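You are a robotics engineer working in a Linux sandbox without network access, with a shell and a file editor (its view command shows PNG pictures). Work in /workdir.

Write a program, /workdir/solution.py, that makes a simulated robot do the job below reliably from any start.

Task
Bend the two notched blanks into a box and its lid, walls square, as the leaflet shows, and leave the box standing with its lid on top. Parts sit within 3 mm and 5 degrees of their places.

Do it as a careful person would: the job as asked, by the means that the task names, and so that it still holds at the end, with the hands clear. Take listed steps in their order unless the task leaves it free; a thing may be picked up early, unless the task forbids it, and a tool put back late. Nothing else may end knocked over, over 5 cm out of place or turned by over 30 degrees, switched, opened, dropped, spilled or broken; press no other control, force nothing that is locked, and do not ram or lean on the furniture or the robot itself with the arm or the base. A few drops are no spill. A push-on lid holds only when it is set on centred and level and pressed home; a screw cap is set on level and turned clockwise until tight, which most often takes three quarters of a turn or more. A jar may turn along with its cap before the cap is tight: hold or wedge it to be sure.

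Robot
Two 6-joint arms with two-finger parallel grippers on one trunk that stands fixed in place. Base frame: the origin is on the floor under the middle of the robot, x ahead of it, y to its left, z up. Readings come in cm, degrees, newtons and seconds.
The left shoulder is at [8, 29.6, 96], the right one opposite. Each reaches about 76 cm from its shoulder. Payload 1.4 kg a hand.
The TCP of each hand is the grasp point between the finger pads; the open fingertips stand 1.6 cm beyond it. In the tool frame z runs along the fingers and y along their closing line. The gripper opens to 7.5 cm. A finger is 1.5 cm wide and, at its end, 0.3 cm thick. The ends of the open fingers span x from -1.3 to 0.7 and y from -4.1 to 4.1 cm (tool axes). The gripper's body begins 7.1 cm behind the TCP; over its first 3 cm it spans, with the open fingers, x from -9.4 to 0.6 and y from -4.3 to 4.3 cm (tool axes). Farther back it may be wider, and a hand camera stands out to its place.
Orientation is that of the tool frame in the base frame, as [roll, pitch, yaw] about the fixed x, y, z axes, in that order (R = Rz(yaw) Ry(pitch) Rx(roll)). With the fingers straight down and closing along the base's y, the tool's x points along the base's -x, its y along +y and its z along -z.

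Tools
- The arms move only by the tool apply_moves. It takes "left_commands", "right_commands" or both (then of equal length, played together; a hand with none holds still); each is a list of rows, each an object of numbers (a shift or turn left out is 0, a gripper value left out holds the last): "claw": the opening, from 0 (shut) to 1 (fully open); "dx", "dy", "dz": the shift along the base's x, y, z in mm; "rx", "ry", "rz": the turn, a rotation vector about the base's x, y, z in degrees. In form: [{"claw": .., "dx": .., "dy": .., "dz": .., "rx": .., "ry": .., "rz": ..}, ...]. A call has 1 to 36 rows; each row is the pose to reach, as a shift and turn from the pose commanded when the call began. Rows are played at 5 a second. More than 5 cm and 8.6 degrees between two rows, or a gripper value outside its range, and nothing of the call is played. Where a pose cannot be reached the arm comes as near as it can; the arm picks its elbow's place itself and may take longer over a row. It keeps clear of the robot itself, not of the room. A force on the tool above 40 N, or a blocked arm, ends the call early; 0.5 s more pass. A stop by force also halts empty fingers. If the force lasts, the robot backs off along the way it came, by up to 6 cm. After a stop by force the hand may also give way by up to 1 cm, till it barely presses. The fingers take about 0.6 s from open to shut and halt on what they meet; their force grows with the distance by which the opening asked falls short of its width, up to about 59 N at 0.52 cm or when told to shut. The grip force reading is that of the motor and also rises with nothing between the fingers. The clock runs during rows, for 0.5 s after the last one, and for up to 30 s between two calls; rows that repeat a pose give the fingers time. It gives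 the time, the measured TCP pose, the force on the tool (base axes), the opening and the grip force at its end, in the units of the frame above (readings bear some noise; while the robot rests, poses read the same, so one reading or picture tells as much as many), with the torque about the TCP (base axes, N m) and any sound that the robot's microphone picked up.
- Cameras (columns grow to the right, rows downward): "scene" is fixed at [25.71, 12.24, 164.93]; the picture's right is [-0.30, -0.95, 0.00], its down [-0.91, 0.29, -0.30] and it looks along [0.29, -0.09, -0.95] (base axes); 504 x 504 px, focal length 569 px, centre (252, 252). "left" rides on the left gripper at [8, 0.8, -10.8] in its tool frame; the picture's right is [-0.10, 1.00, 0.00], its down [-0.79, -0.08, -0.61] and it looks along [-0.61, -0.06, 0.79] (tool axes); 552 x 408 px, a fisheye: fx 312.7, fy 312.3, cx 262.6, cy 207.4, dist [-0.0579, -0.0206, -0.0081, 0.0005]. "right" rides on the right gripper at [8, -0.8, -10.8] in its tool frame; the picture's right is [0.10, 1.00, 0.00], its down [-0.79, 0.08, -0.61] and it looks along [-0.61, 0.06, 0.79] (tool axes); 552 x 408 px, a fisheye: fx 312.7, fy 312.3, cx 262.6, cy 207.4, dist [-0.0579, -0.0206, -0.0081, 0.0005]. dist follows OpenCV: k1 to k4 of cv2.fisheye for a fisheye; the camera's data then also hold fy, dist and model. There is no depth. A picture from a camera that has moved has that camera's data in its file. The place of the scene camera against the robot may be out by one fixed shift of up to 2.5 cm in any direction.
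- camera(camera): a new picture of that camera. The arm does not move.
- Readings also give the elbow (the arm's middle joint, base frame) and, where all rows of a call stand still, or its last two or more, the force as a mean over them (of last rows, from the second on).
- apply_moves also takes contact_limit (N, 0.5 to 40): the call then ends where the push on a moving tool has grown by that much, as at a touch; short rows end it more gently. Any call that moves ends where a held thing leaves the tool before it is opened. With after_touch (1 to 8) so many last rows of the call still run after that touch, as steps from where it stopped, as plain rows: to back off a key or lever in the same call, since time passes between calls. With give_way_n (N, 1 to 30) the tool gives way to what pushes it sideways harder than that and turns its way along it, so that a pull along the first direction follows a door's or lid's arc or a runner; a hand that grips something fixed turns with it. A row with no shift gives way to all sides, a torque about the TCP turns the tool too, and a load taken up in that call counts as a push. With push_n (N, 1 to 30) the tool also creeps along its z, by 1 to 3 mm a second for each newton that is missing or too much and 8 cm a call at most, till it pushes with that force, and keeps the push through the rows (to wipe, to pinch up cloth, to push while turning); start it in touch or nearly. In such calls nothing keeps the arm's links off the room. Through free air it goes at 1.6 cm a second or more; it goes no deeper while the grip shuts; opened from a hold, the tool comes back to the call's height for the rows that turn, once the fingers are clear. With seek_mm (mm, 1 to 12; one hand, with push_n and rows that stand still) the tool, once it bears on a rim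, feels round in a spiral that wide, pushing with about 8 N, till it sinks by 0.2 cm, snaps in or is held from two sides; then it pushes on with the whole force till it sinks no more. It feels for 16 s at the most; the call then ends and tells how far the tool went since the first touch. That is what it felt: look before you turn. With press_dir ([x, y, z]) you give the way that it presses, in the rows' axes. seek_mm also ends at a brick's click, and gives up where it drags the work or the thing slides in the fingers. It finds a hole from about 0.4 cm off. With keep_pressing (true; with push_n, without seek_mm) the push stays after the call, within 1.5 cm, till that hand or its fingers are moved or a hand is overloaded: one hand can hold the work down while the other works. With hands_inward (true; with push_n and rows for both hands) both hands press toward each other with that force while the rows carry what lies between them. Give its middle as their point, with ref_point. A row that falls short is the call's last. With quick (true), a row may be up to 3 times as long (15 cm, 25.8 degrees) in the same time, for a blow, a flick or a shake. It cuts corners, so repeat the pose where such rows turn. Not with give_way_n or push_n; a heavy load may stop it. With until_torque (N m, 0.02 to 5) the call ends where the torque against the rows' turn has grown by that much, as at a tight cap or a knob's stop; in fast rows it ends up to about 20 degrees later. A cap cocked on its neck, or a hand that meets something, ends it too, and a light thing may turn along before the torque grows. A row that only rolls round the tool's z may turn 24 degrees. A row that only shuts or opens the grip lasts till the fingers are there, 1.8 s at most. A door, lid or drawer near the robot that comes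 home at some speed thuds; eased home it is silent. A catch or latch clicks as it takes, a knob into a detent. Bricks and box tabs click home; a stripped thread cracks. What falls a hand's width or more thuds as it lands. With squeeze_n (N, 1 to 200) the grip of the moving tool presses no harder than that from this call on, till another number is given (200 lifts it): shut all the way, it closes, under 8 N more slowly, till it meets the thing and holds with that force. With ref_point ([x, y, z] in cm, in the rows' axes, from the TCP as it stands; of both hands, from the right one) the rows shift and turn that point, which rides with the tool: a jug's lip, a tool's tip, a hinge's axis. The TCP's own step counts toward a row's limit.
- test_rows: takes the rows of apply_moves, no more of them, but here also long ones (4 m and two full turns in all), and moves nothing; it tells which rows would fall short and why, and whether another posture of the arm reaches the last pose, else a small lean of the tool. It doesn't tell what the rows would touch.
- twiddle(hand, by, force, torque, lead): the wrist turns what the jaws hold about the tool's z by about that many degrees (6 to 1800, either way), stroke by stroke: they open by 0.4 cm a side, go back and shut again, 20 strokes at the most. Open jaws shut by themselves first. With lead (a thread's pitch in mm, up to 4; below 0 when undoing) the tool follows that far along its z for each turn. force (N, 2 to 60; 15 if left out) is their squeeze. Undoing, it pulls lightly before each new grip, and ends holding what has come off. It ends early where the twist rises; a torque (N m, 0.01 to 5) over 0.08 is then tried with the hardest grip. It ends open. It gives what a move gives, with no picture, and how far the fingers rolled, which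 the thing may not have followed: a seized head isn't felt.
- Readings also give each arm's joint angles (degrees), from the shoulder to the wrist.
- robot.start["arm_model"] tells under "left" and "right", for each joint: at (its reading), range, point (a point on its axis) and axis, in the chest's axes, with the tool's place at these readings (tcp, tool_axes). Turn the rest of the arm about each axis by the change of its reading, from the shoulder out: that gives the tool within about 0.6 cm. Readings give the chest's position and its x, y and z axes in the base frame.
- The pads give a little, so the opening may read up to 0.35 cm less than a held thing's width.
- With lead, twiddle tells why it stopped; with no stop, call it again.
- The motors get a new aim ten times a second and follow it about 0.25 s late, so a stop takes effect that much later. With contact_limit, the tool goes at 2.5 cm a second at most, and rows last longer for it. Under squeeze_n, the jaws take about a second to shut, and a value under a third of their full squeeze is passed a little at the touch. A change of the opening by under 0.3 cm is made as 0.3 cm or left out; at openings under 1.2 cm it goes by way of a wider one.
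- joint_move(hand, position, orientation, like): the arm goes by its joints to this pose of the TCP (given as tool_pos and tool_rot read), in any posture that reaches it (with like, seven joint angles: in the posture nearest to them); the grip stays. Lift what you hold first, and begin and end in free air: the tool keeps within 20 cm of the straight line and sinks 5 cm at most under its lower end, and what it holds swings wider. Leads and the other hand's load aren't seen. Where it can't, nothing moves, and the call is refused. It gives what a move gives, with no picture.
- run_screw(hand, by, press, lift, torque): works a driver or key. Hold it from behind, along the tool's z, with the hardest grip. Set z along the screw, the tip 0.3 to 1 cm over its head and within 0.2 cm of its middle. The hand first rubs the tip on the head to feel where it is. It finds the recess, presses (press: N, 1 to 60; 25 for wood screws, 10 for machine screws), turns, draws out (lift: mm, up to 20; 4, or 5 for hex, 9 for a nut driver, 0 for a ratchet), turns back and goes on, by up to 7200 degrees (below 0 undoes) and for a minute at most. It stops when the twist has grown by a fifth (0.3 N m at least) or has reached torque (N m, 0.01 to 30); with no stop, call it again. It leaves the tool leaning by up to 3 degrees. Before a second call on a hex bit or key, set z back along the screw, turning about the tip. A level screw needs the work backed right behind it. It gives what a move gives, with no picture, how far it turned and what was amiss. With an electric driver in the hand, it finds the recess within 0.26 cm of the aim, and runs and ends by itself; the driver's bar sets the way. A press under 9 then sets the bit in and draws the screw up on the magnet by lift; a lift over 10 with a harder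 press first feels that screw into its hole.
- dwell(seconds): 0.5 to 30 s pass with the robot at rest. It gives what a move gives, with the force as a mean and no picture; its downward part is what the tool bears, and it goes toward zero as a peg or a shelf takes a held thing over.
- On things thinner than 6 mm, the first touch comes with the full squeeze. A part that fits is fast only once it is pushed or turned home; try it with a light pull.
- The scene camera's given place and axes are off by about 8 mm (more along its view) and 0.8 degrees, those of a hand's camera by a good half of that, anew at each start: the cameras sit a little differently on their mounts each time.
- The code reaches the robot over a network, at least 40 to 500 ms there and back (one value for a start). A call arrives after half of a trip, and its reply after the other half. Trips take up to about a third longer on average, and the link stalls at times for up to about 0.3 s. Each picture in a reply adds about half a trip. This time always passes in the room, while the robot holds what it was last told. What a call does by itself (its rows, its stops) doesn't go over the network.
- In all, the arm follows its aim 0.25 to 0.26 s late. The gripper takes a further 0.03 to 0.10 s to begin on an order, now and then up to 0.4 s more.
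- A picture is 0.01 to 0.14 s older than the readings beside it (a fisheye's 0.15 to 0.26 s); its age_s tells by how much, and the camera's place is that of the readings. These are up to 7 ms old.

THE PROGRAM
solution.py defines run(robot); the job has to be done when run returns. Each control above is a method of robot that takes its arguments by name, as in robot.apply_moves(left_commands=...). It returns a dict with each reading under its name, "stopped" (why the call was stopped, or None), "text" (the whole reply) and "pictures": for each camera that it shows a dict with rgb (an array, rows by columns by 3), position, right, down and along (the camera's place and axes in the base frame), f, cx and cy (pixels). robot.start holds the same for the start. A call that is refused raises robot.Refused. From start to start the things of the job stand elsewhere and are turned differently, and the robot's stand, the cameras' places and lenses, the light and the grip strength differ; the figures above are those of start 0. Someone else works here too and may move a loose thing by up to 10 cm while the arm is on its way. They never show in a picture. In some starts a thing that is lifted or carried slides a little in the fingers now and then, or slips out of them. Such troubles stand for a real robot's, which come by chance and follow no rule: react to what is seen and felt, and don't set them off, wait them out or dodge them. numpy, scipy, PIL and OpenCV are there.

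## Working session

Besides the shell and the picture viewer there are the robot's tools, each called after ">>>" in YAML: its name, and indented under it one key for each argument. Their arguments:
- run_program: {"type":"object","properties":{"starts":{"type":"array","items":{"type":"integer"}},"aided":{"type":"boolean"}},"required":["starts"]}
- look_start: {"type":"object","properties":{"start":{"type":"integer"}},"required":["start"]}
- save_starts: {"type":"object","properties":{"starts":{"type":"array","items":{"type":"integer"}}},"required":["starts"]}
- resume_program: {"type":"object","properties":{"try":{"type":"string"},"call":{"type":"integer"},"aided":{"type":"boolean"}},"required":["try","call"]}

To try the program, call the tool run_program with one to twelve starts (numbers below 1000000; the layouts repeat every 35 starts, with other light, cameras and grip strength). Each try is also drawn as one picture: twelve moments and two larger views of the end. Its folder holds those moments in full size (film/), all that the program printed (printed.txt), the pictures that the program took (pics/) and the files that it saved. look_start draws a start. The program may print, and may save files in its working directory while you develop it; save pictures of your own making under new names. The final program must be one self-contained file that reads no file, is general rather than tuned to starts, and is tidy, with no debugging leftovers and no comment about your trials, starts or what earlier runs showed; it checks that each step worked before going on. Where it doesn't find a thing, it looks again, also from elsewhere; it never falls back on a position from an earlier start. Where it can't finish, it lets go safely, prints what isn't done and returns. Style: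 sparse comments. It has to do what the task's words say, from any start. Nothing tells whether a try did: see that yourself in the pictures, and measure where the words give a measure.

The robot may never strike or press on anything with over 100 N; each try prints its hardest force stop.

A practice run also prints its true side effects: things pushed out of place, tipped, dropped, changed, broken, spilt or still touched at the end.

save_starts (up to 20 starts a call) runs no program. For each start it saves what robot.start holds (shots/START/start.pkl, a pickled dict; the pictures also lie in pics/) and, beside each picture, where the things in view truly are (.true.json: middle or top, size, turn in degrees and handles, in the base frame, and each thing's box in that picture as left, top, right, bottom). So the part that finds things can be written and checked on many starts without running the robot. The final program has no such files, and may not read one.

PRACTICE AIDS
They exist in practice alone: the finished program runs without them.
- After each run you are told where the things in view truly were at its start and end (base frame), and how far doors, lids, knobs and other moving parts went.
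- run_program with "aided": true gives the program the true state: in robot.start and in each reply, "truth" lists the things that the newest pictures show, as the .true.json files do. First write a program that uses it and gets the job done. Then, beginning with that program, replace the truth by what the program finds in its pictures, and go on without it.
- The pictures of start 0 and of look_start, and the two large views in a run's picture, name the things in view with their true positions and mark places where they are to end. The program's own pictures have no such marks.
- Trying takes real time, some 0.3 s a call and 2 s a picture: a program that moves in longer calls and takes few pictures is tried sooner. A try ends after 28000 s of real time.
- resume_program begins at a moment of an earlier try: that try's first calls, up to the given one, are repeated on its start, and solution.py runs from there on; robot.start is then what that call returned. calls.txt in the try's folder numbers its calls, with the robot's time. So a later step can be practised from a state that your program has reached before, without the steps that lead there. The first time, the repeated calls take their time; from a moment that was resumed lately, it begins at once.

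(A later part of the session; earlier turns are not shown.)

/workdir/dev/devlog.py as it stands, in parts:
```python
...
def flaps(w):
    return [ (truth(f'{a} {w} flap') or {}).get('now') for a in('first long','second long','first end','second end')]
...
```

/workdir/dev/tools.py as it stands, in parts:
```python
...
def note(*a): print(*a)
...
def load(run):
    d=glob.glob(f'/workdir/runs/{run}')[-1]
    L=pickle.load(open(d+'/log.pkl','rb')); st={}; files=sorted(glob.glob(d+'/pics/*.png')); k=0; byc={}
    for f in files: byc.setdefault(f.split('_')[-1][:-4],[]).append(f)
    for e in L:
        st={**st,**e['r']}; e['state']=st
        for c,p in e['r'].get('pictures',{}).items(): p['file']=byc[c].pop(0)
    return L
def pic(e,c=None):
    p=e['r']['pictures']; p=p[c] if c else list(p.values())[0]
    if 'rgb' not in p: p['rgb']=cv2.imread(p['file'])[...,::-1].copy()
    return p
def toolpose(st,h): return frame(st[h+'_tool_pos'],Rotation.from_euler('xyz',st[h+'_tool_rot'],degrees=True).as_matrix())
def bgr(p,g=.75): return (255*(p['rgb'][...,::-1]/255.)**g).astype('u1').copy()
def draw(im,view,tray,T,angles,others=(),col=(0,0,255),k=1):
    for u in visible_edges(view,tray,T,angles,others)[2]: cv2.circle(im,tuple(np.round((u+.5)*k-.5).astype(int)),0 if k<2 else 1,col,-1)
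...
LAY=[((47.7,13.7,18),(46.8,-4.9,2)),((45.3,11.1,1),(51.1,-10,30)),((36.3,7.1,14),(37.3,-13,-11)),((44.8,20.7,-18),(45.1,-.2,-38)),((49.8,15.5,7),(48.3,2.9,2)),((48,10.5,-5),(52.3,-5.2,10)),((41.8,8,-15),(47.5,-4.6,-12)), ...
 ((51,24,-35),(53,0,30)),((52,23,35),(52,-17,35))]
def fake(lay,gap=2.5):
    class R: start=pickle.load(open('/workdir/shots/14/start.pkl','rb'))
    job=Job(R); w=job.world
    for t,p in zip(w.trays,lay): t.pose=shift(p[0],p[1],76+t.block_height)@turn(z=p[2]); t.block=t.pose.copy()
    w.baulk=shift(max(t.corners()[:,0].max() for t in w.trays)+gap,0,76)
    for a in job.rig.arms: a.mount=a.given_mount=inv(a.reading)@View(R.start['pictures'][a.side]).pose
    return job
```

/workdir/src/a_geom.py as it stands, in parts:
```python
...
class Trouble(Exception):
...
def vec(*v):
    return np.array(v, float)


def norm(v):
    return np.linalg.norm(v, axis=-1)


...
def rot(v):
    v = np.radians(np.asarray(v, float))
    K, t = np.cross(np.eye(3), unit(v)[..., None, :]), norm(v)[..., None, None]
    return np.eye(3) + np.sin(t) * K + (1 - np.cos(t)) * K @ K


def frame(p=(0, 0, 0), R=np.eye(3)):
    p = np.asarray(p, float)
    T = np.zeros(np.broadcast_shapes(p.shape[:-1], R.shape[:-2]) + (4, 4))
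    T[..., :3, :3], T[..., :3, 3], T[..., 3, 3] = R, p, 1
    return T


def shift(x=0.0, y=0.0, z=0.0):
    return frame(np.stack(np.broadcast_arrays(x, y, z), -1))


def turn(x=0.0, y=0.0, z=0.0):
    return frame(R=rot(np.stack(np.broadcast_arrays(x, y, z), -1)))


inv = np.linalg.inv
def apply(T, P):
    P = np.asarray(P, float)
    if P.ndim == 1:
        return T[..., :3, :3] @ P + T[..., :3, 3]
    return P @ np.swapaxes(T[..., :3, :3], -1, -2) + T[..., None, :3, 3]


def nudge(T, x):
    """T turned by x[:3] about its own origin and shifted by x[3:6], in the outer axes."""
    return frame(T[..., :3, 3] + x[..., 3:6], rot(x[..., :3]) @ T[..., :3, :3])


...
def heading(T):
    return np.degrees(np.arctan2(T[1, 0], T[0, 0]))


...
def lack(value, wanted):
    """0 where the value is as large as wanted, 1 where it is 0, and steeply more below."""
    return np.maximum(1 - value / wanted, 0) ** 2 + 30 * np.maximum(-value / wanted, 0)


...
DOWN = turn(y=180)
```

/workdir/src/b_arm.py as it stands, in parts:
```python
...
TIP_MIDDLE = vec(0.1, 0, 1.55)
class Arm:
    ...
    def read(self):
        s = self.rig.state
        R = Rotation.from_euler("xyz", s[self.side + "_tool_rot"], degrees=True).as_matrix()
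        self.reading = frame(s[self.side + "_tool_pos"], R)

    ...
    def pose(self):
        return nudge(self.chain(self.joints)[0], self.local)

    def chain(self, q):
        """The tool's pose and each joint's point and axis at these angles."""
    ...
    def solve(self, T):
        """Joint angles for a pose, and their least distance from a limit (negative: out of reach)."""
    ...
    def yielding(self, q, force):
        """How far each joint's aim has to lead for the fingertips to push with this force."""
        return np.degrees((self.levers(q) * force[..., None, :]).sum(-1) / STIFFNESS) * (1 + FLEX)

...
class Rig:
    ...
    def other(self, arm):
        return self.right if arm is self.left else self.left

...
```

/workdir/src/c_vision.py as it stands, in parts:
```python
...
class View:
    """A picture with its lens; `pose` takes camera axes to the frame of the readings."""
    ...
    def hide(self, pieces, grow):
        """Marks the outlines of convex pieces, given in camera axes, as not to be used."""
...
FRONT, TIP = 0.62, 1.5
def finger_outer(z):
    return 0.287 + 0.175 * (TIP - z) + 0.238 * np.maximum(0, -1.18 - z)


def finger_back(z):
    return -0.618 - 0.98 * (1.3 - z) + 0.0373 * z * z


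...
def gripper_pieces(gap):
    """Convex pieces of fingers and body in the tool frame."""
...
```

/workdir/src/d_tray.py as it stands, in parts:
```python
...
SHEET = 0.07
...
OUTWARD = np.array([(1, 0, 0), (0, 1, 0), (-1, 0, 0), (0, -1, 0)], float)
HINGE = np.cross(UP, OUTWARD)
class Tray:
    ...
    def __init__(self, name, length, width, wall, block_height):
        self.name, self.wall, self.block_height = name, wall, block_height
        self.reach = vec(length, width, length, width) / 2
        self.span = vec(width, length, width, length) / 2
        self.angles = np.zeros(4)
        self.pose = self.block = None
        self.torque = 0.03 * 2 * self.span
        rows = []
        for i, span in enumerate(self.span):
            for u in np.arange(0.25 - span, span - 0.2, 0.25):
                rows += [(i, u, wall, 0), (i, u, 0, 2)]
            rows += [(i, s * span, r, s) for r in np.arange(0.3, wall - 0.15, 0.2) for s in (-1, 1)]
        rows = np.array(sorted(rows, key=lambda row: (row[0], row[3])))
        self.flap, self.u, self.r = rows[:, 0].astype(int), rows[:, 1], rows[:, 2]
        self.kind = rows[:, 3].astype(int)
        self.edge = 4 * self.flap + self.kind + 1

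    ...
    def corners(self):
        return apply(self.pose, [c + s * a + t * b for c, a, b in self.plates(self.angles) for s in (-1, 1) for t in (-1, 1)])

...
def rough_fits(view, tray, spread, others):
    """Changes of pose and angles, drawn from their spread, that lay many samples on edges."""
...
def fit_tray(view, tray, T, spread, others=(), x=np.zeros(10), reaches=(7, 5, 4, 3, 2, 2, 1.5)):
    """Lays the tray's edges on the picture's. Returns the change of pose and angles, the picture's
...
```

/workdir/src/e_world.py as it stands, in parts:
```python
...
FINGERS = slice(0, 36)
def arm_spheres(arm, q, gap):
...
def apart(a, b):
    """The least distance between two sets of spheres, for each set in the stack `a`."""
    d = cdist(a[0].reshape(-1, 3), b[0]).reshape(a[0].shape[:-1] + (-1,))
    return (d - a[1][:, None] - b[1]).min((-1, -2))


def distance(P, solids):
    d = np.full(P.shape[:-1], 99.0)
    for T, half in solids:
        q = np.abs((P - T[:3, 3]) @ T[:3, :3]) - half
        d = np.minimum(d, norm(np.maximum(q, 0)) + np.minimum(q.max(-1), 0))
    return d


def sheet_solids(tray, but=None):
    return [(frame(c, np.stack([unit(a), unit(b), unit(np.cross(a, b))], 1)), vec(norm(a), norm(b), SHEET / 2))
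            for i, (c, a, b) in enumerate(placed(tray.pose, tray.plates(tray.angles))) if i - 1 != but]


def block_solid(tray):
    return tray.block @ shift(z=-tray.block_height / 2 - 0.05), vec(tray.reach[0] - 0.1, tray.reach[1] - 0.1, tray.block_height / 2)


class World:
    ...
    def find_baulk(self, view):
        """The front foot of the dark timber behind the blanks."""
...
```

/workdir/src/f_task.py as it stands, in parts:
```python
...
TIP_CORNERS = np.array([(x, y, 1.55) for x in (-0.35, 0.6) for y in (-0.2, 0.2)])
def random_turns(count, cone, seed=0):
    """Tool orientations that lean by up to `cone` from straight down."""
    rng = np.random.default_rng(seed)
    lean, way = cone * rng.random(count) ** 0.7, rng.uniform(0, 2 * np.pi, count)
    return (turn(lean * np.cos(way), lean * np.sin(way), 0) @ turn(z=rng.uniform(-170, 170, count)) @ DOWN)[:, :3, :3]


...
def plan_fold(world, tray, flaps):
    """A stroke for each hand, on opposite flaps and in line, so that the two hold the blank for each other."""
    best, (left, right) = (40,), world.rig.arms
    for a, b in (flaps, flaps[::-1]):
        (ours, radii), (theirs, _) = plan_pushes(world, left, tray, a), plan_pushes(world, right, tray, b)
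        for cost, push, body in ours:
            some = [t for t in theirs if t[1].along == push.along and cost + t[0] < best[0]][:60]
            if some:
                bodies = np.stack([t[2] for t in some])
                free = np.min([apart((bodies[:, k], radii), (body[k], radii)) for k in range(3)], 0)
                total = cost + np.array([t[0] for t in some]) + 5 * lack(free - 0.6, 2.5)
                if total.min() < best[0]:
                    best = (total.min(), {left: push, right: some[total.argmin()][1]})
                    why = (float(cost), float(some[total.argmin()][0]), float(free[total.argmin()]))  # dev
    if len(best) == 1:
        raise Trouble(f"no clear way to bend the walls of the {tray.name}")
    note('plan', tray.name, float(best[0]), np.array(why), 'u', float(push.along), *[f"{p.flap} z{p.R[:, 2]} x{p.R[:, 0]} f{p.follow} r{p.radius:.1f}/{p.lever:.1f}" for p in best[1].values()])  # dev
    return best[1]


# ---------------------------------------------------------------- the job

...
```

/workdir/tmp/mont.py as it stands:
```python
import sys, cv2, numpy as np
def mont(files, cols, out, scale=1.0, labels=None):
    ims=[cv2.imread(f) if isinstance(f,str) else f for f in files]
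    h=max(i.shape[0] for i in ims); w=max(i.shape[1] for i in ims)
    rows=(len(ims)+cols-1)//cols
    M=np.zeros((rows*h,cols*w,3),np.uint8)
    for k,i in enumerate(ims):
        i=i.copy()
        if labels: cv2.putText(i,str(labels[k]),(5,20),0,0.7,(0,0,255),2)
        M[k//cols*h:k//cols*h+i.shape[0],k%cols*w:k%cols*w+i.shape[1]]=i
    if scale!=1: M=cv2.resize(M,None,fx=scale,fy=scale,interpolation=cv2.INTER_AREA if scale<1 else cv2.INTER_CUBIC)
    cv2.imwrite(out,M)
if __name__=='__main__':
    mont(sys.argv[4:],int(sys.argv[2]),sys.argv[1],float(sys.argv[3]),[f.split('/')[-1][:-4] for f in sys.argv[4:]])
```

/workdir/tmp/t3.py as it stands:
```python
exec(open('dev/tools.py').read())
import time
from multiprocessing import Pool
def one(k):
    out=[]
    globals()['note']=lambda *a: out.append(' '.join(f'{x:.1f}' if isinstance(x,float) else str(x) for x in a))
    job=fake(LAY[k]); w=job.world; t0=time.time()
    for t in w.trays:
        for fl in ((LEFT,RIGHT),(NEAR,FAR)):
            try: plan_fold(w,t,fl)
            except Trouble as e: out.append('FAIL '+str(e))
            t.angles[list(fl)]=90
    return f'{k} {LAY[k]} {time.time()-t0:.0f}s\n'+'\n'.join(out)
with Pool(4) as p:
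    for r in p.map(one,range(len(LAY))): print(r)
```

View /workdir/tmp/m.png

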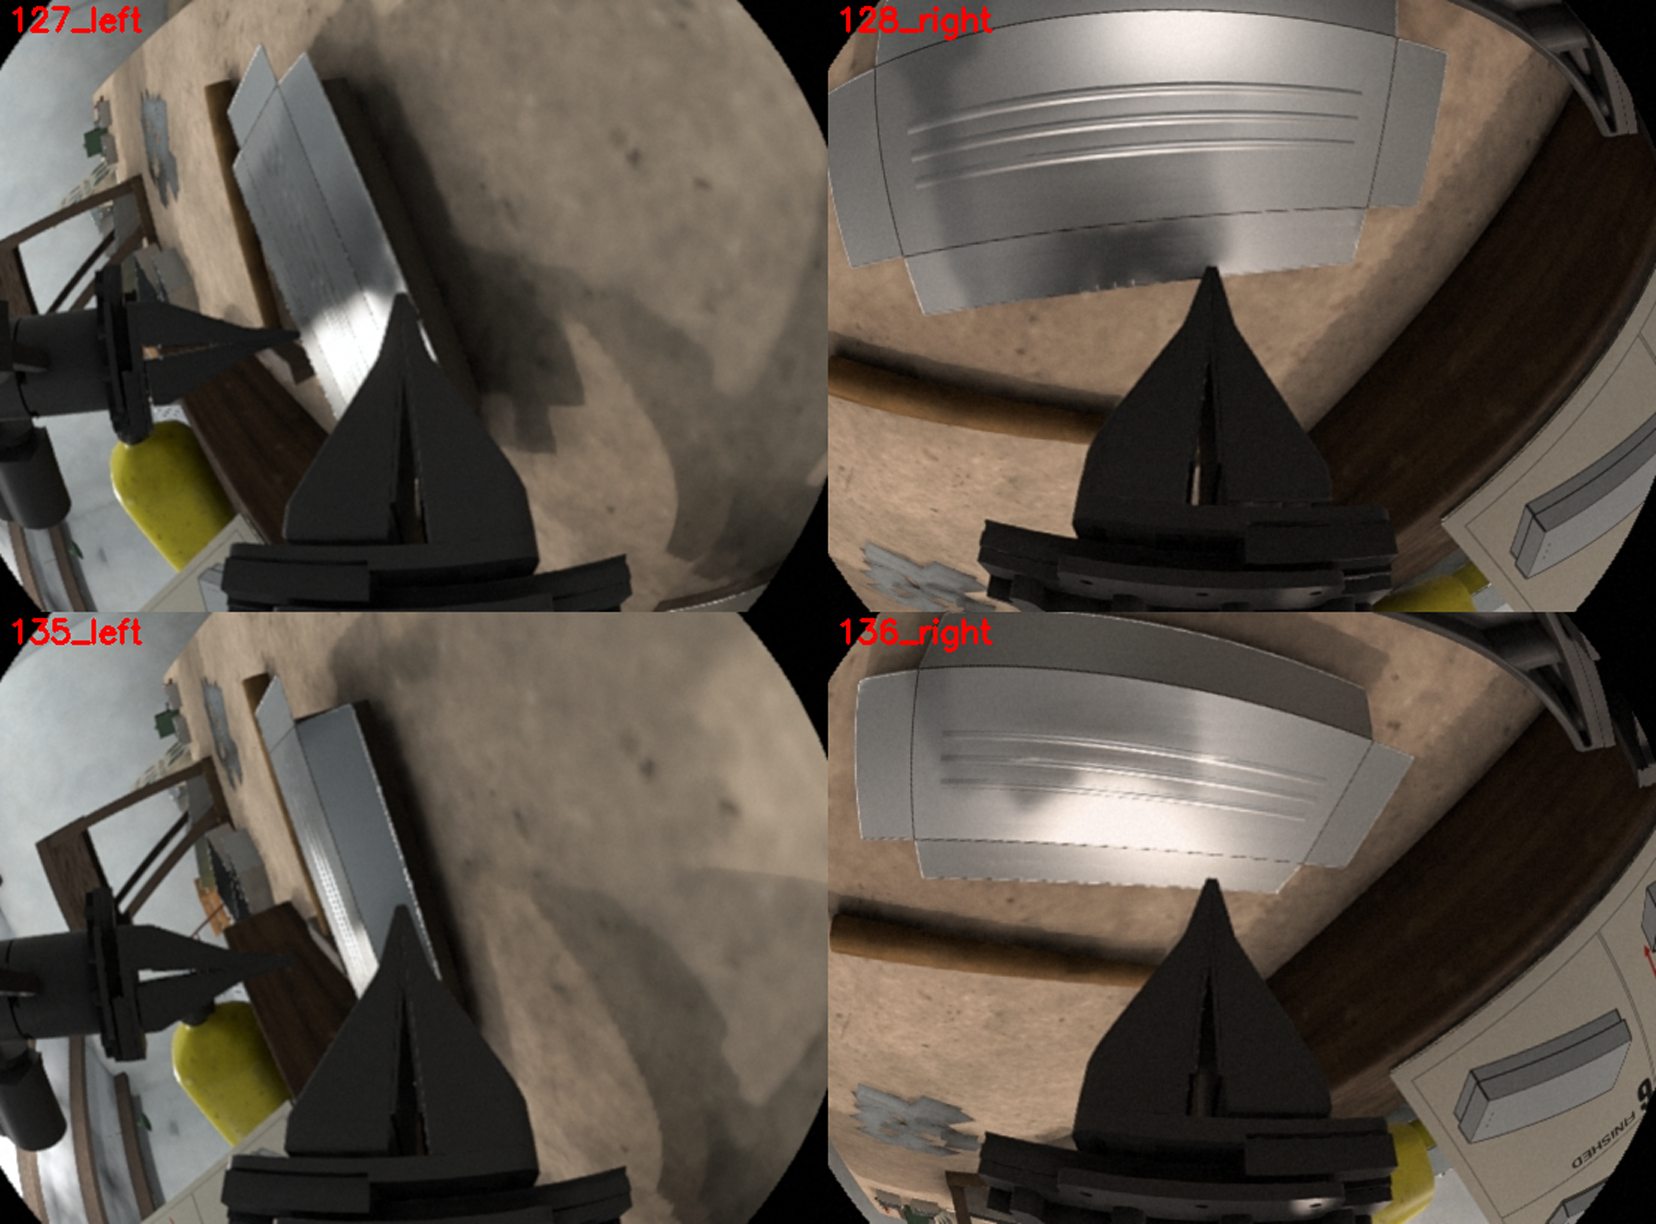

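```bash
cd /workdir; head -2 runs/015_start14/notes.txt; cat > tmp/t4.py <<'F'
exec(open('dev/tools.py').read())
L=load('015_start14'); import json
L2=pickle.load(open('runs/016_start14/log.pkl','rb'))
ims=[]
for side,k0,k,f in (('left',86,2,'127_left'),('right',87,3,'128_right')):
    K=L[k0]['keep'][0]; v0=View(pic(L[k0])); 
    reading0=toolpose(L[k0]['state'],side); given=inv(reading0)@v0.pose
    m=np.array({'left':[-0.40,0.365,0.23,0.665,-0.365,0.85],'right':[-0.025,0.075,-0.05,0.22,0.33,0.21]}[side]); mount=nudge(given,m)
    T0=nudge(K['T'],K['x']); rel0=inv(T0)@K['cam']@inv(mount)
    print(side,'hover tip in tray',apply(rel0,TIP_MIDDLE))
    p=L2[k]['r']['pictures'][side]; p['rgb']=cv2.imread(f'runs/016_start14/pics/{f}.png')[...,::-1].copy(); v=View(p)
    reading=v.pose@inv(given)
    tool=K['cam']@inv(mount)@inv(reading0)@reading
    print(' by reading',apply(inv(T0)@tool,TIP_MIDDLE))
    v.pose=tool@mount; v.hide([apply(inv(mount),P) for P in gripper_pieces(0)],3)
    t=LID(); t.pose=T0; t.angles=vec(0,7.6,0,2)
    S=np.diag(vec(2,2,2,.7,.7,.7,.1,.1,.1,.1)**2)
    fits=[fit_tray(v,t,T0,S,(),x) for x in [np.zeros(10)]+rough_fits(v,t,S,())]
    x,inf,share,c=max(fits,key=lambda f:f[3]); T1=nudge(T0,x)
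    print(' seen',apply(inv(T1)@tool,TIP_MIDDLE),'corners',apply(inv(T1)@tool,TIP_CORNERS).round(2).tolist(),share,c,x, 'in tool axes',tool[:3,:3].T@x[:3])
    im=cv2.resize(bgr(p),None,fx=2,fy=2); draw(im,v,t,T1,t.angles,k=2); ims.append(im)
mont(ims,2,'tmp/m.png',.8)
F
python3 tmp/t4.py
```

```text
[6] mount [-0.36  0.35  0.23  0.68 -0.37  0.85] [-0.4   0.36  0.23  0.65 -0.36  0.85]
[6] mount [-0.04  0.07 -0.03  0.19  0.32  0.2 ] [-0.05  0.01 -0.02  0.28  0.34  0.24]
left hover tip in tray [1.92 4.92 2.13]
 by reading [ 1.77  4.66 -0.91]
 seen [ 1.93  4.77 -0.14] corners [[2.24, 4.4, -0.02], [2.36, 4.63, -0.33], [1.46, 4.93, 0.06], [1.58, 5.16, -0.25]] 0.9513888888888888 137 [ 1.05 -0.39 -0.02 -0.08 -0.18 -0.86  0.   -0.    0.01  0.  ] in tool axes [-1.06 -0.29  0.24]
right hover tip in tray [ 2.03 -5.14  2.51]
 by reading [ 1.36 -4.5  -1.14]
 seen [ 2.04 -5.23 -0.11] corners [[1.83, -5.67, -0.18], [2.22, -5.69, -0.07], [1.86, -4.72, -0.16], [2.25, -4.74, -0.04]] 1.0 134 [-0.52  1.26  0.89 -1.02  0.17 -0.96  0.   -0.    0.    0.01] in tool axes [ 1.37  0.44 -0.77]
```

```bash
cd /workdir; cat > tmp/t5.py <<'F'
exec(open('dev/tools.py').read())
globals()['note']=lambda *a: None
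B=[]
for s in range(20):
    job=fake(LAY[s]); w=job.world; out=[]
    for st in (s,s+35):
        S=pickle.load(open(f'shots/{st}/start.pkl','rb')); v=View(S['pictures']['scene'])
        w.baulk=None; w.find_baulk(v); out.append(None if w.baulk is None else (w.baulk[0,3],heading(w.baulk)))
    ok=[o for o in out if o]; b=np.mean(ok,0) if ok else (np.nan,0); B.append(tuple(np.round(b,1).tolist()))
    w.baulk=shift(b[0],0,76)@turn(z=b[1]); res=[]
    for t in w.trays:
        gap=-apply(inv(w.baulk),t.corners())[:,0].max(); best=[]
        R=random_turns(20000,65); z=R[:,:,2]
        for a in job.rig.arms:
            T=t.pose@frame(vec(t.reach[0]+.3,0,-t.wall*.85)+np.outer(np.random.default_rng(0).uniform(-1.8,1.8,len(R)),(0,1,0))-R@TIP_MIDDLE,R)
            q,room=a.solve(T); sp=arm_spheres(a,q,0); t.angles[:]=90
            o=[x for x in w.trays if x is not t][0]; o.angles[:]=90 if o is w.box else 0
            free=w.room(sp,t); t.angles[:]=0
            best.append([round(np.degrees(np.arcsin(-z[m,0].min()))) if m.any() else -99 for m in (room>0,(room>0)&(free>.5))])
        res.append(f'{t.name} gap {gap:4.1f} lean L{best[0]} R{best[1]}')
    print(s,out,*res)
print(B)
a=job.left; print(a.points,a.first[:3,3])
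F
python3 tmp/t5.py | sed 's/np.float64//g; s/\(\.[0-9]\)[0-9]*/\1/g'
```

```text
0 [((61.5), (2.9)), ((64.5), (1.9))] box gap  3.8 lean L[27, 14] R[-6, -18] lid gap  7.0 lean L[15, 6] R[12, 9]
1 [((63.0), (1.9)), ((61.5), (1.9))] box gap  5.9 lean L[19, 14] R[14, 2] lid gap  1.8 lean L[34, 14] R[-5, -5]
2 [((52.2), (0.9)), ((50.7), (1.9))] box gap  4.1 lean L[40, 16] R[19, 4] lid gap  4.7 lean L[15, 0] R[35, 14]
3 [((61.5), (0.0)), ((62.5), (0.0))] box gap  6.3 lean L[16, 16] R[26, 11] lid gap  7.7 lean L[-5, -5] R[48, 36]
4 [((67.5), (-0.9)), ((65.2), (0.0))] box gap  5.8 lean L[12, 12] R[-5, -11] lid gap  8.6 lean L[13, 9] R[7, 6]
5 [((69.0), (0.0)), ((69.7), (0.0))] box gap 10.6 lean L[8, 8] R[15, 10] lid gap  7.3 lean L[14, 8] R[-3, -5]
6 [((58.5), (2.9)), ((57.2), (1.9))] box gap  4.8 lean L[15, 10] R[34, 19] lid gap  0.7 lean L[2, -17] R[21, 1]
7 [((66.5), (-1.9)), ((70.2), (-1.9))] box gap  5.7 lean L[-8, -8] R[21, 11] lid gap 10.8 lean L[13, 10] R[12, 11]
8 [((66.2), (-1.9)), ((65.2), (-0.9))] box gap  8.0 lean L[6, 6] R[21, 16] lid gap  7.9 lean L[-3, -6] R[23, 19]
9 [((61.0), (0.0)), ((63.5), (0.0))] box gap  3.5 lean L[27, 21] R[-32, -99] lid gap  0.6 lean L[17, -5] R[-5, -17]
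10 [((69.0), (-0.9)), ((69.5), (-0.9))] box gap  5.0 lean L[24, 20] R[-15, -18] lid gap 13.8 lean L[13, 6] R[16, 16]
11 [((58.0), (-0.9)), ((61.2), (0.0))] box gap  7.2 lean L[11, 8] R[37, 29] lid gap  6.9 lean L[43, 27] R[15, 15]
12 [((57.2), (2.9)), ((56.7), (3.9))] box gap  1.7 lean L[28, 6] R[7, -7] lid gap  2.3 lean L[8, -7] R[24, 7]
13 [((63.0), (0.0)), ((62.0), (0.9))] box gap  8.0 lean L[21, 20] R[9, 5] lid gap  8.5 lean L[0, 0] R[48, 36]
14 [((63.2), (1.9)), ((66.7), (1.9))] box gap  6.4 lean L[8, 8] R[36, 27] lid gap  9.8 lean L[46, 33] R[4, 4]
15 [((61.2), (-0.9)), ((55.2), (-2.9))] box gap  7.2 lean L[23, 23] R[45, 35] lid gap  8.1 lean L[22, 16] R[25, 16]
16 [((64.0), (2.9)), ((62.5), (2.9))] box gap  7.8 lean L[33, 29] R[4, 2] lid gap  9.7 lean L[37, 25] R[14, 14]
17 [None, None] box gap  nan lean L[23, -99] R[44, -99] lid gap  nan lean L[3, -99] R[59, -99]
18 [((58.7), (-1.9)), ((61.7), (-2.9))] box gap  8.6 lean L[18, 18] R[36, 24] lid gap  2.9 lean L[-3, -8] R[29, 11]
19 [((55.7), (-0.9)), ((57.5), (0.0))] box gap  2.4 lean L[16, 12] R[30, 12] lid gap  4.3 lean L[44, 22] R[6, 4]
[(63.0, 2.5), (62.2, 2.0), (51.5, 1.5), (62.0, 0.0), (66.4, -0.5), (69.4, 0.0), (57.9, 2.5), (68.4, -2.0), (65.8, -1.5), (62.2, 0.0), (69.2, -1.0), (59.6, -0.5), (57.0, 3.5), (62.5, 0.5), (65.0, 2.0), (58.2, -2.0), (63.2, 3.0), (nan, 0.0), (60.2, -2.5), (56.6, -0.5)]
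[[  6.    30.    91.9 ]
 [  7.7  29.1  95.9]
 [ 11.1  27.4 122.1]
 [ 33.5  16.3 125.5 ]
 [ 37.0  14.5 118.1 ]
 [ 33.5  16.3 114.5]] [ 29.1  16.4 101.4]
```

```bash
cd /workdir; python3 - <<'F'
s=open('src/f_task.py').read()
job=s[s.index('# ---------------------------------------------------------------- the job'):]
open('src/g_job.py','w').write('\n\n'+job)
F
rm src/f_task.py
cat > src/f_plan.py <<'F'


# ---------------------------------------------------------------- planning

FINGER_EDGES = np.array([(x, s * y, z) for z in np.arange(1.55, -3.6, -0.25) for s in (-1, 1)
                         for x, y in ((FRONT, finger_outer(z) - 0.08), (finger_back(z), 0.15))])
PUSHED_TO = (90, 70, 90, 70)  # the jaws finish the long walls


class Push:
    """One or many fingertip strokes on a flap. A row of `form` holds the tool's lean about x and y, its yaw,
    how far it turns with the flap, and the tip's place from the hinge and along it."""

    def __init__(self, tray, flap, form):
        self.tray, self.flap, self.form = tray, flap, form
        x, y, yaw, self.follow, self.radius, self.along = form.T
        self.R = (turn(x, y) @ turn(z=yaw) @ DOWN)[..., :3, :3]

    def axes(self, angle):
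        way, face = (v[self.flap] for v in self.tray.axes(np.full(4, angle)))
        return np.stack([way, HINGE[self.flap % 2], face])

    def turned(self, angle):
        return rot(HINGE[self.flap] * (self.follow * angle)[..., None]) @ self.R

    def contact(self, angle, grow=0.0):
        """How far the tip stands off the flap when the fingers touch it, and the lever of that touch."""
        r, u, h = np.moveaxis(self.axes(angle) @ self.turned(angle) @ (FINGER_EDGES - TIP_MIDDLE).T, -2, 0)
        r, u = r + self.radius[..., None], np.abs(u + self.along[..., None])
        h = np.where((r > -0.15) & (r < self.tray.wall + grow) & (u < self.tray.span[self.flap] + grow), h, 9)
        return -h.min(-1), np.maximum(np.take_along_axis(r, (h + 0.06 * r).argmin(-1)[..., None], -1)[..., 0], 0.1)

    def pose(self, angle):
        place = np.stack([self.radius, self.along, self.contact(angle)[0] + SHEET / 2], -1) @ self.axes(angle)
        tip = self.tray.reach[self.flap] * OUTWARD[self.flap] + place
        return self.tray.pose @ frame(tip, self.turned(angle)) @ frame(-TIP_MIDDLE)

    def normal(self, angle):
        return self.tray.pose[:3, :3] @ self.axes(min(angle, 90))[2]

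    def needed(self, angle):
        return 100 * self.tray.torque[self.flap] / self.contact(angle, 0.15)[1]

    def progress(self, T):
        """The angle to which a tool at T has pushed the flap, and its lever; None if it is off the flap."""
        P = apply(inv(self.tray.pose) @ T, FINGER_EDGES)
        polar = P @ OUTWARD[self.flap] - self.tray.reach[self.flap] - 1j * P[:, 2]
        on = (abs(polar) > 0.6) & (abs(polar) < self.tray.wall + 0.25) & (abs(P @ HINGE[self.flap]) < self.tray.span[self.flap] + 0.25)
        if on.any():
            touch = polar[on][np.angle(polar[on]).argmax()]
            return np.degrees(np.angle(touch)), abs(touch)


def rate_pushes(world, arm, push):
    """The cost of each stroke, and the arm's spheres along it."""
    tray, flap = push.tray, push.flap
    others, costs, bodies = sheet_solids(tray, flap) + [block_solid(tray)], [], []
    for angle in np.linspace(0, PUSHED_TO[flap], 3):
        T, force = push.pose(angle), np.minimum(push.needed(angle), 60)
        q, room = arm.solve(T)
        lead = arm.yielding(q, -force[:, None] * push.normal(angle))
        creep = (apply(arm.chain(q + lead)[0], TIP_MIDDLE) - apply(T, TIP_MIDDLE)) @ tray.pose[:3, :3] @ push.axes(angle)[0]
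        room = np.minimum(room, np.minimum(q + lead - arm.limits[:, 0], arm.limits[:, 1] - q - lead).min(-1))
        spheres = arm_spheres(arm, q, 0)
        cost = (norm(lead) / 22) ** 2 + (creep / 4) ** 2 + 4 * lack(room - 2, 12) + 6 * lack(world.room(spheres, tray) - 0.3, 1.8)
        cost += 2 * lack(distance(spheres[0][:, 6:FINGERS.stop], others).min(1) + 0.1, 0.5)
        cost += 8 * np.minimum(push.contact(angle)[0] - push.contact(angle, -0.3)[0], 1)
        costs.append(cost + (force / 13) ** 2 + force * tray.wall / tray.torque[flap] / 100)
        bodies.append(spheres[0])
    cost = (np.max(costs, 0) + np.mean(costs, 0)) / 2 + 0.3 * (push.along / 3) ** 2
    return cost, np.stack(bodies, 1), spheres[1]


def plan_pushes(world, arm, tray, flap):
    """Good strokes for each of five places along the flap, by random search and refinement."""
    rng, count = np.random.default_rng(1), 8000
    lean = 68 * rng.random(count) ** 0.6 * np.exp(2j * np.pi * rng.random(count))
    places = np.linspace(-1, 1, 5) * min(tray.span[flap] - 0.65, 4.5)
    forms = np.c_[lean.real, lean.imag, rng.uniform(-180, 180, count), rng.uniform(-0.2, 0.7, count),
                  tray.wall - rng.uniform(0.2, 0.8, count), rng.choice(places, count)]
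    kept = []
    for scale in (1, 0.6, 0.3):
        push = Push(tray, flap, forms)
        forms = forms[np.min([arm.solve(push.pose(a))[1] for a in (0, PUSHED_TO[flap])], 0) > 1]
        if len(forms):
            cost, bodies, radii = rate_pushes(world, arm, Push(tray, flap, forms))
            best = [k for place in places for k in [k for k in np.argsort(cost) if forms[k, 5] == place][:16]]
            kept += [(cost[k], forms[k], bodies[k], radii) for k in best]
            forms = np.repeat(forms[best], 15, 0)
            forms = forms + scale * vec(7, 7, 14, 0.12, 0.12, 0) * rng.standard_normal(forms.shape)
    return sorted(kept, key=lambda row: row[0])


def plan_fold(world, tray, flaps):
    """A stroke for each hand, on opposite flaps and in line, so that the two hold the blank for each other."""
    best, (left, right) = (60,), world.rig.arms
    for a, b in (flaps, flaps[::-1]):
        theirs = plan_pushes(world, right, tray, b)
        for cost, form, body, radii in plan_pushes(world, left, tray, a):
            some = [row for row in theirs if row[1][5] == form[5] and cost + row[0] < best[0]]
            if some:
                bodies = np.stack([row[2] for row in some])
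                free = np.min([apart((bodies[:, k], radii), (body[k], radii)) for k in range(3)], 0)
                total = cost + np.array([row[0] for row in some]) + 5 * lack(free - 0.6, 2.5)
                if total.min() < best[0]:
                    best = (total.min(), {left: Push(tray, a, form), right: Push(tray, b, some[total.argmin()][1])})
                    why = (float(cost), float(some[total.argmin()][0]), float(free[total.argmin()]))  # dev
    if len(best) == 1:
        raise Trouble(f"no clear way to bend the walls of the {tray.name}")
    note('plan', tray.name, np.array(why).round(1), *[f"{p.flap} {p.form.round(1).tolist()} N {p.needed(0):.0f}/{p.needed(PUSHED_TO[p.flap]):.0f}" for p in best[1].values()])  # dev
    return best[1]
F
sed -i 's/self.torque = 0.03 \* 2 \* self.span/self.torque = 0.07 * self.span/' src/d_tray.py
cat >> dev/tools.py <<'F'
BAULK=[(63.0,2.5),(62.2,2.0),(51.5,1.5),(62.0,0.0),(66.4,-0.5),(69.4,0.0),(57.9,2.5),(68.4,-2.0),(65.8,-1.5),(62.2,0.0),(69.2,-1.0),(59.6,-0.5),(57.0,3.5),(62.5,0.5),(64,2.0),(58.2,-2.0),(63.2,3.0),(50,0.0),(58.7,-2.5),(56.6,-0.5),(66,0),(64,0)]
def layout(k):
    job=fake(LAY[k]); job.world.baulk=shift(BAULK[k][0],0,76)@turn(z=BAULK[k][1]); return job
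F
sed -i 's/job=fake(LAY\[k\])/job=layout(k)/; s/Pool(4)/Pool(2)/' tmp/t3.py; OMP_NUM_THREADS=1 OPENBLAS_NUM_THREADS=1 python3 tmp/t3.py > tmp/t3.txt; sed 's/ [0-3] \[[^]]*\]//g; s/plan //; s/((.*))//' tmp/t3.txt | paste - - - - - | cut -c1-220; sed -n 46,50p tmp/t3.txt
```

```text
0  18s	box [2.5 2.8 4.8] N 14/15 N 14/15	box [2.2 1.7 4.3] N 7/7 N 6/6	lid [6.3 5.7 3.5] N 22/26 N 22/26	lid [2.6 4.6 6.4] N 10/11 N 13/16
1  18s	box [2.7 2.8 3.8] N 14/15 N 14/15	box [2.8 1.7 5.5] N 7/8 N 6/6	lid [7.1 6.6 7. ] N 22/29 N 25/24	lid [5.2 2.7 2.9] N 12/17 N 11/11
2  24s	box [2.7 2.6 3.7] N 14/15 N 14/15	box [2.1 1.7 8.3] N 7/7 N 6/6	lid [6.3 5.7 3.3] N 23/27 N 23/27	lid [2.5 3.9 4. ] N 10/12 N 13/13
3  19s	box [2.8 3.4 5.9] N 16/15 N 14/16	box [1.6 2.1 8.9] N 6/6 N 7/7	lid [6.5 6.7 5.3] N 24/24 N 24/27	lid [2.5 2.3 8. ] N 11/11 N 12/11
4  18s	box [2.6 3.5 3.5] N 14/15 N 15/15	box [2.1 1.7 7.6] N 7/7 N 6/6	lid [7.1 5.6 4.2] N 22/24 N 23/27	lid [2.7 5.3 3.2] N 9/11 N 14/13
5  19s	box [2.5 3.  3.7] N 14/15 N 16/15	box [2.1 1.6 3.8] N 7/7 N 5/6	lid [7.7 4.9 2.6] N 24/27 N 23/22	lid [2.5 6.1 5.8] N 9/11 N 13/13
6  22s	box [2.9 3.2 7.7] N 13/16 N 15/15	box [1.5 2.1 4.7] N 6/6 N 7/6	lid [6.3 5.8 5.5] N 23/22 N 22/26	lid [2.7 4.8 3.1] N 10/11 N 15/13
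7  19s	box [2.7 2.9 6.2] N 15/15 N 15/15	box [1.7 2.6 6.3] N 6/6 N 7/7	lid [6.7 5.8 4. ] N 23/27 N 23/27	lid [2.4 4.2 3.9] N 10/11 N 12/14
8  21s	box [2.6 3.2 3.9] N 14/15 N 14/15	box [2.6 1.5 3.1] N 7/7 N 6/6	lid [6.2 5.9 3.4] N 23/22 N 23/27	lid [2.4 3.2 3.2] N 11/11 N 11/9
9  19s	box [2.5 2.9 5.9] N 13/15 N 15/15	box [1.9 1.6 7.2] N 6/6 N 6/6	lid [6.1 6.2 3.9] N 23/27 N 22/22	lid [4.9 3.  3.2] N 16/14 N 11/10
10  19s	box [2.8 2.8 7.7] N 14/16 N 14/15	box [2.  1.8 3.6] N 7/7 N 6/7	lid [7.2 5.8 3.3] N 24/27 N 23/27	lid [2.5 4.1 6.5] N 9/11 N 13/15
11  23s	box [2.6 3.1 3.9] N 14/15 N 14/15	box [1.5 1.6 7. ] N 6/6 N 6/6	lid [7.5 7.  3.6] N 28/24 N 22/27	lid [3.3 2.5 3.3] N 14/11 N 12/11
12  19s	box [2.7 3.2 6.4] N 14/15 N 15/15	box [2.9 1.7 3.6] N 6/7 N 6/6	lid [6.6 5.8 3.9] N 22/23 N 23/27	lid [2.6 4.2 3.1] N 9/11 N 15/14
13  21s	box [2.8 4.4 6.2] N 14/15 N 14/16	box [1.7 1.6 5.2] N 6/6 N 5/6	lid [6.5 6.8 3.7] N 28/24 N 23/27	lid [2.5 2.3 6. ] N 11/11 N 12/11
14  21s	box [2.9 3.3 7.7] N 15/16 N 13/16	box [1.5 1.7 8.7] N 6/6 N 7/6	lid [6.9 6.3 7.1] N 24/27 N 25/27	lid [ 2.5  2.4 12.3] N 11/11 N 10/11
15  20s	box [3.  3.3 6.2] N 16/16 N 14/15	box [1.4 1.6 6.9] N 6/6 N 7/6	lid [6.8 5.8 3. ] N 23/26 N 23/27	lid [2.4 3.6 3.2] N 9/11 N 15/12
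16  21s	box [2.7 2.8 7.2] N 14/15 N 15/15	box [1.7 1.5 4.6] N 6/6 N 6/6	lid [8.1 6.4 3.9] N 24/24 N 23/27	lid [ 2.7  2.5 10.7] N 13/11 N 9/11
17  27s	box [2.8 3.  3.6] N 16/15 N 15/15	box [1.5 2.  8.8] N 6/6 N 6/6	lid [6.4 6.2 4.4] N 24/24 N 24/27	lid [2.3 2.4 5.4] N 10/11 N 12/11
18  23s	box [2.8 3.3 5.8] N 15/15 N 15/15	box [1.5 1.9 3.2] N 6/6 N 7/7	lid [6.1 6.1 5.3] N 23/22 N 22/26	lid [2.8 4.6 5.1] N 9/11 N 13/11
19  21s	box [2.8 3.3 5.4] N 13/16 N 14/15	box [3.2 1.6 3.4] N 7/8 N 6/6	lid [6.7 6.2 2.8] N 27/27 N 27/27	lid [2.4 4.7 7.3] N 11/11 N 14/13
20  17s	box [2.9 3.4 7.7] N 15/15 N 13/16	box [2.1 2.  3.5] N 7/7 N 7/6	lid [6.6 6.2 5.3] N 23/27 N 23/22	lid [ 4.2  2.8 14.2] N 12/16 N 11/11
21  18s	box [2.8 3.  7. ] N 14/15 N 15/15	box [2.2 1.8 7.2] N 7/7 N 6/6	lid [8.3 6.6 4.9] N 23/26 N 25/27	lid [4.1 2.4 8.7] N 14/13 N 9/11
9 ((48, 22, 26), (51.9, -1.2, 12)) 19s
plan box [2.5 2.9 5.9] 1 [-15.7, -6.2, -1.5, 0.5, 3.4, 0.0] N 13/15 3 [0.4, -42.9, -8.6, 0.3, 3.2, 0.0] N 15/15
plan box [1.9 1.6 7.2] 0 [-40.7, 3.8, -95.1, 0.1, 3.1, 1.0] N 6/6 2 [-3.8, -59.6, 86.3, -0.1, 3.1, 1.0] N 6/6
plan lid [6.1 6.2 3.9] 1 [-9.9, -13.4, -4.5, 0.6, 2.0, 0.0] N 23/27 3 [10.3, -21.0, -18.5, -0.1, 2.3, 0.0] N 22/22
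plan lid [4.9 3.  3.2] 0 [-36.2, -14.0, -74.8, -0.1, 1.6, 2.2] N 16/14 2 [7.7, 4.0, -83.2, 0.3, 2.0, 2.2] N 11/10
```

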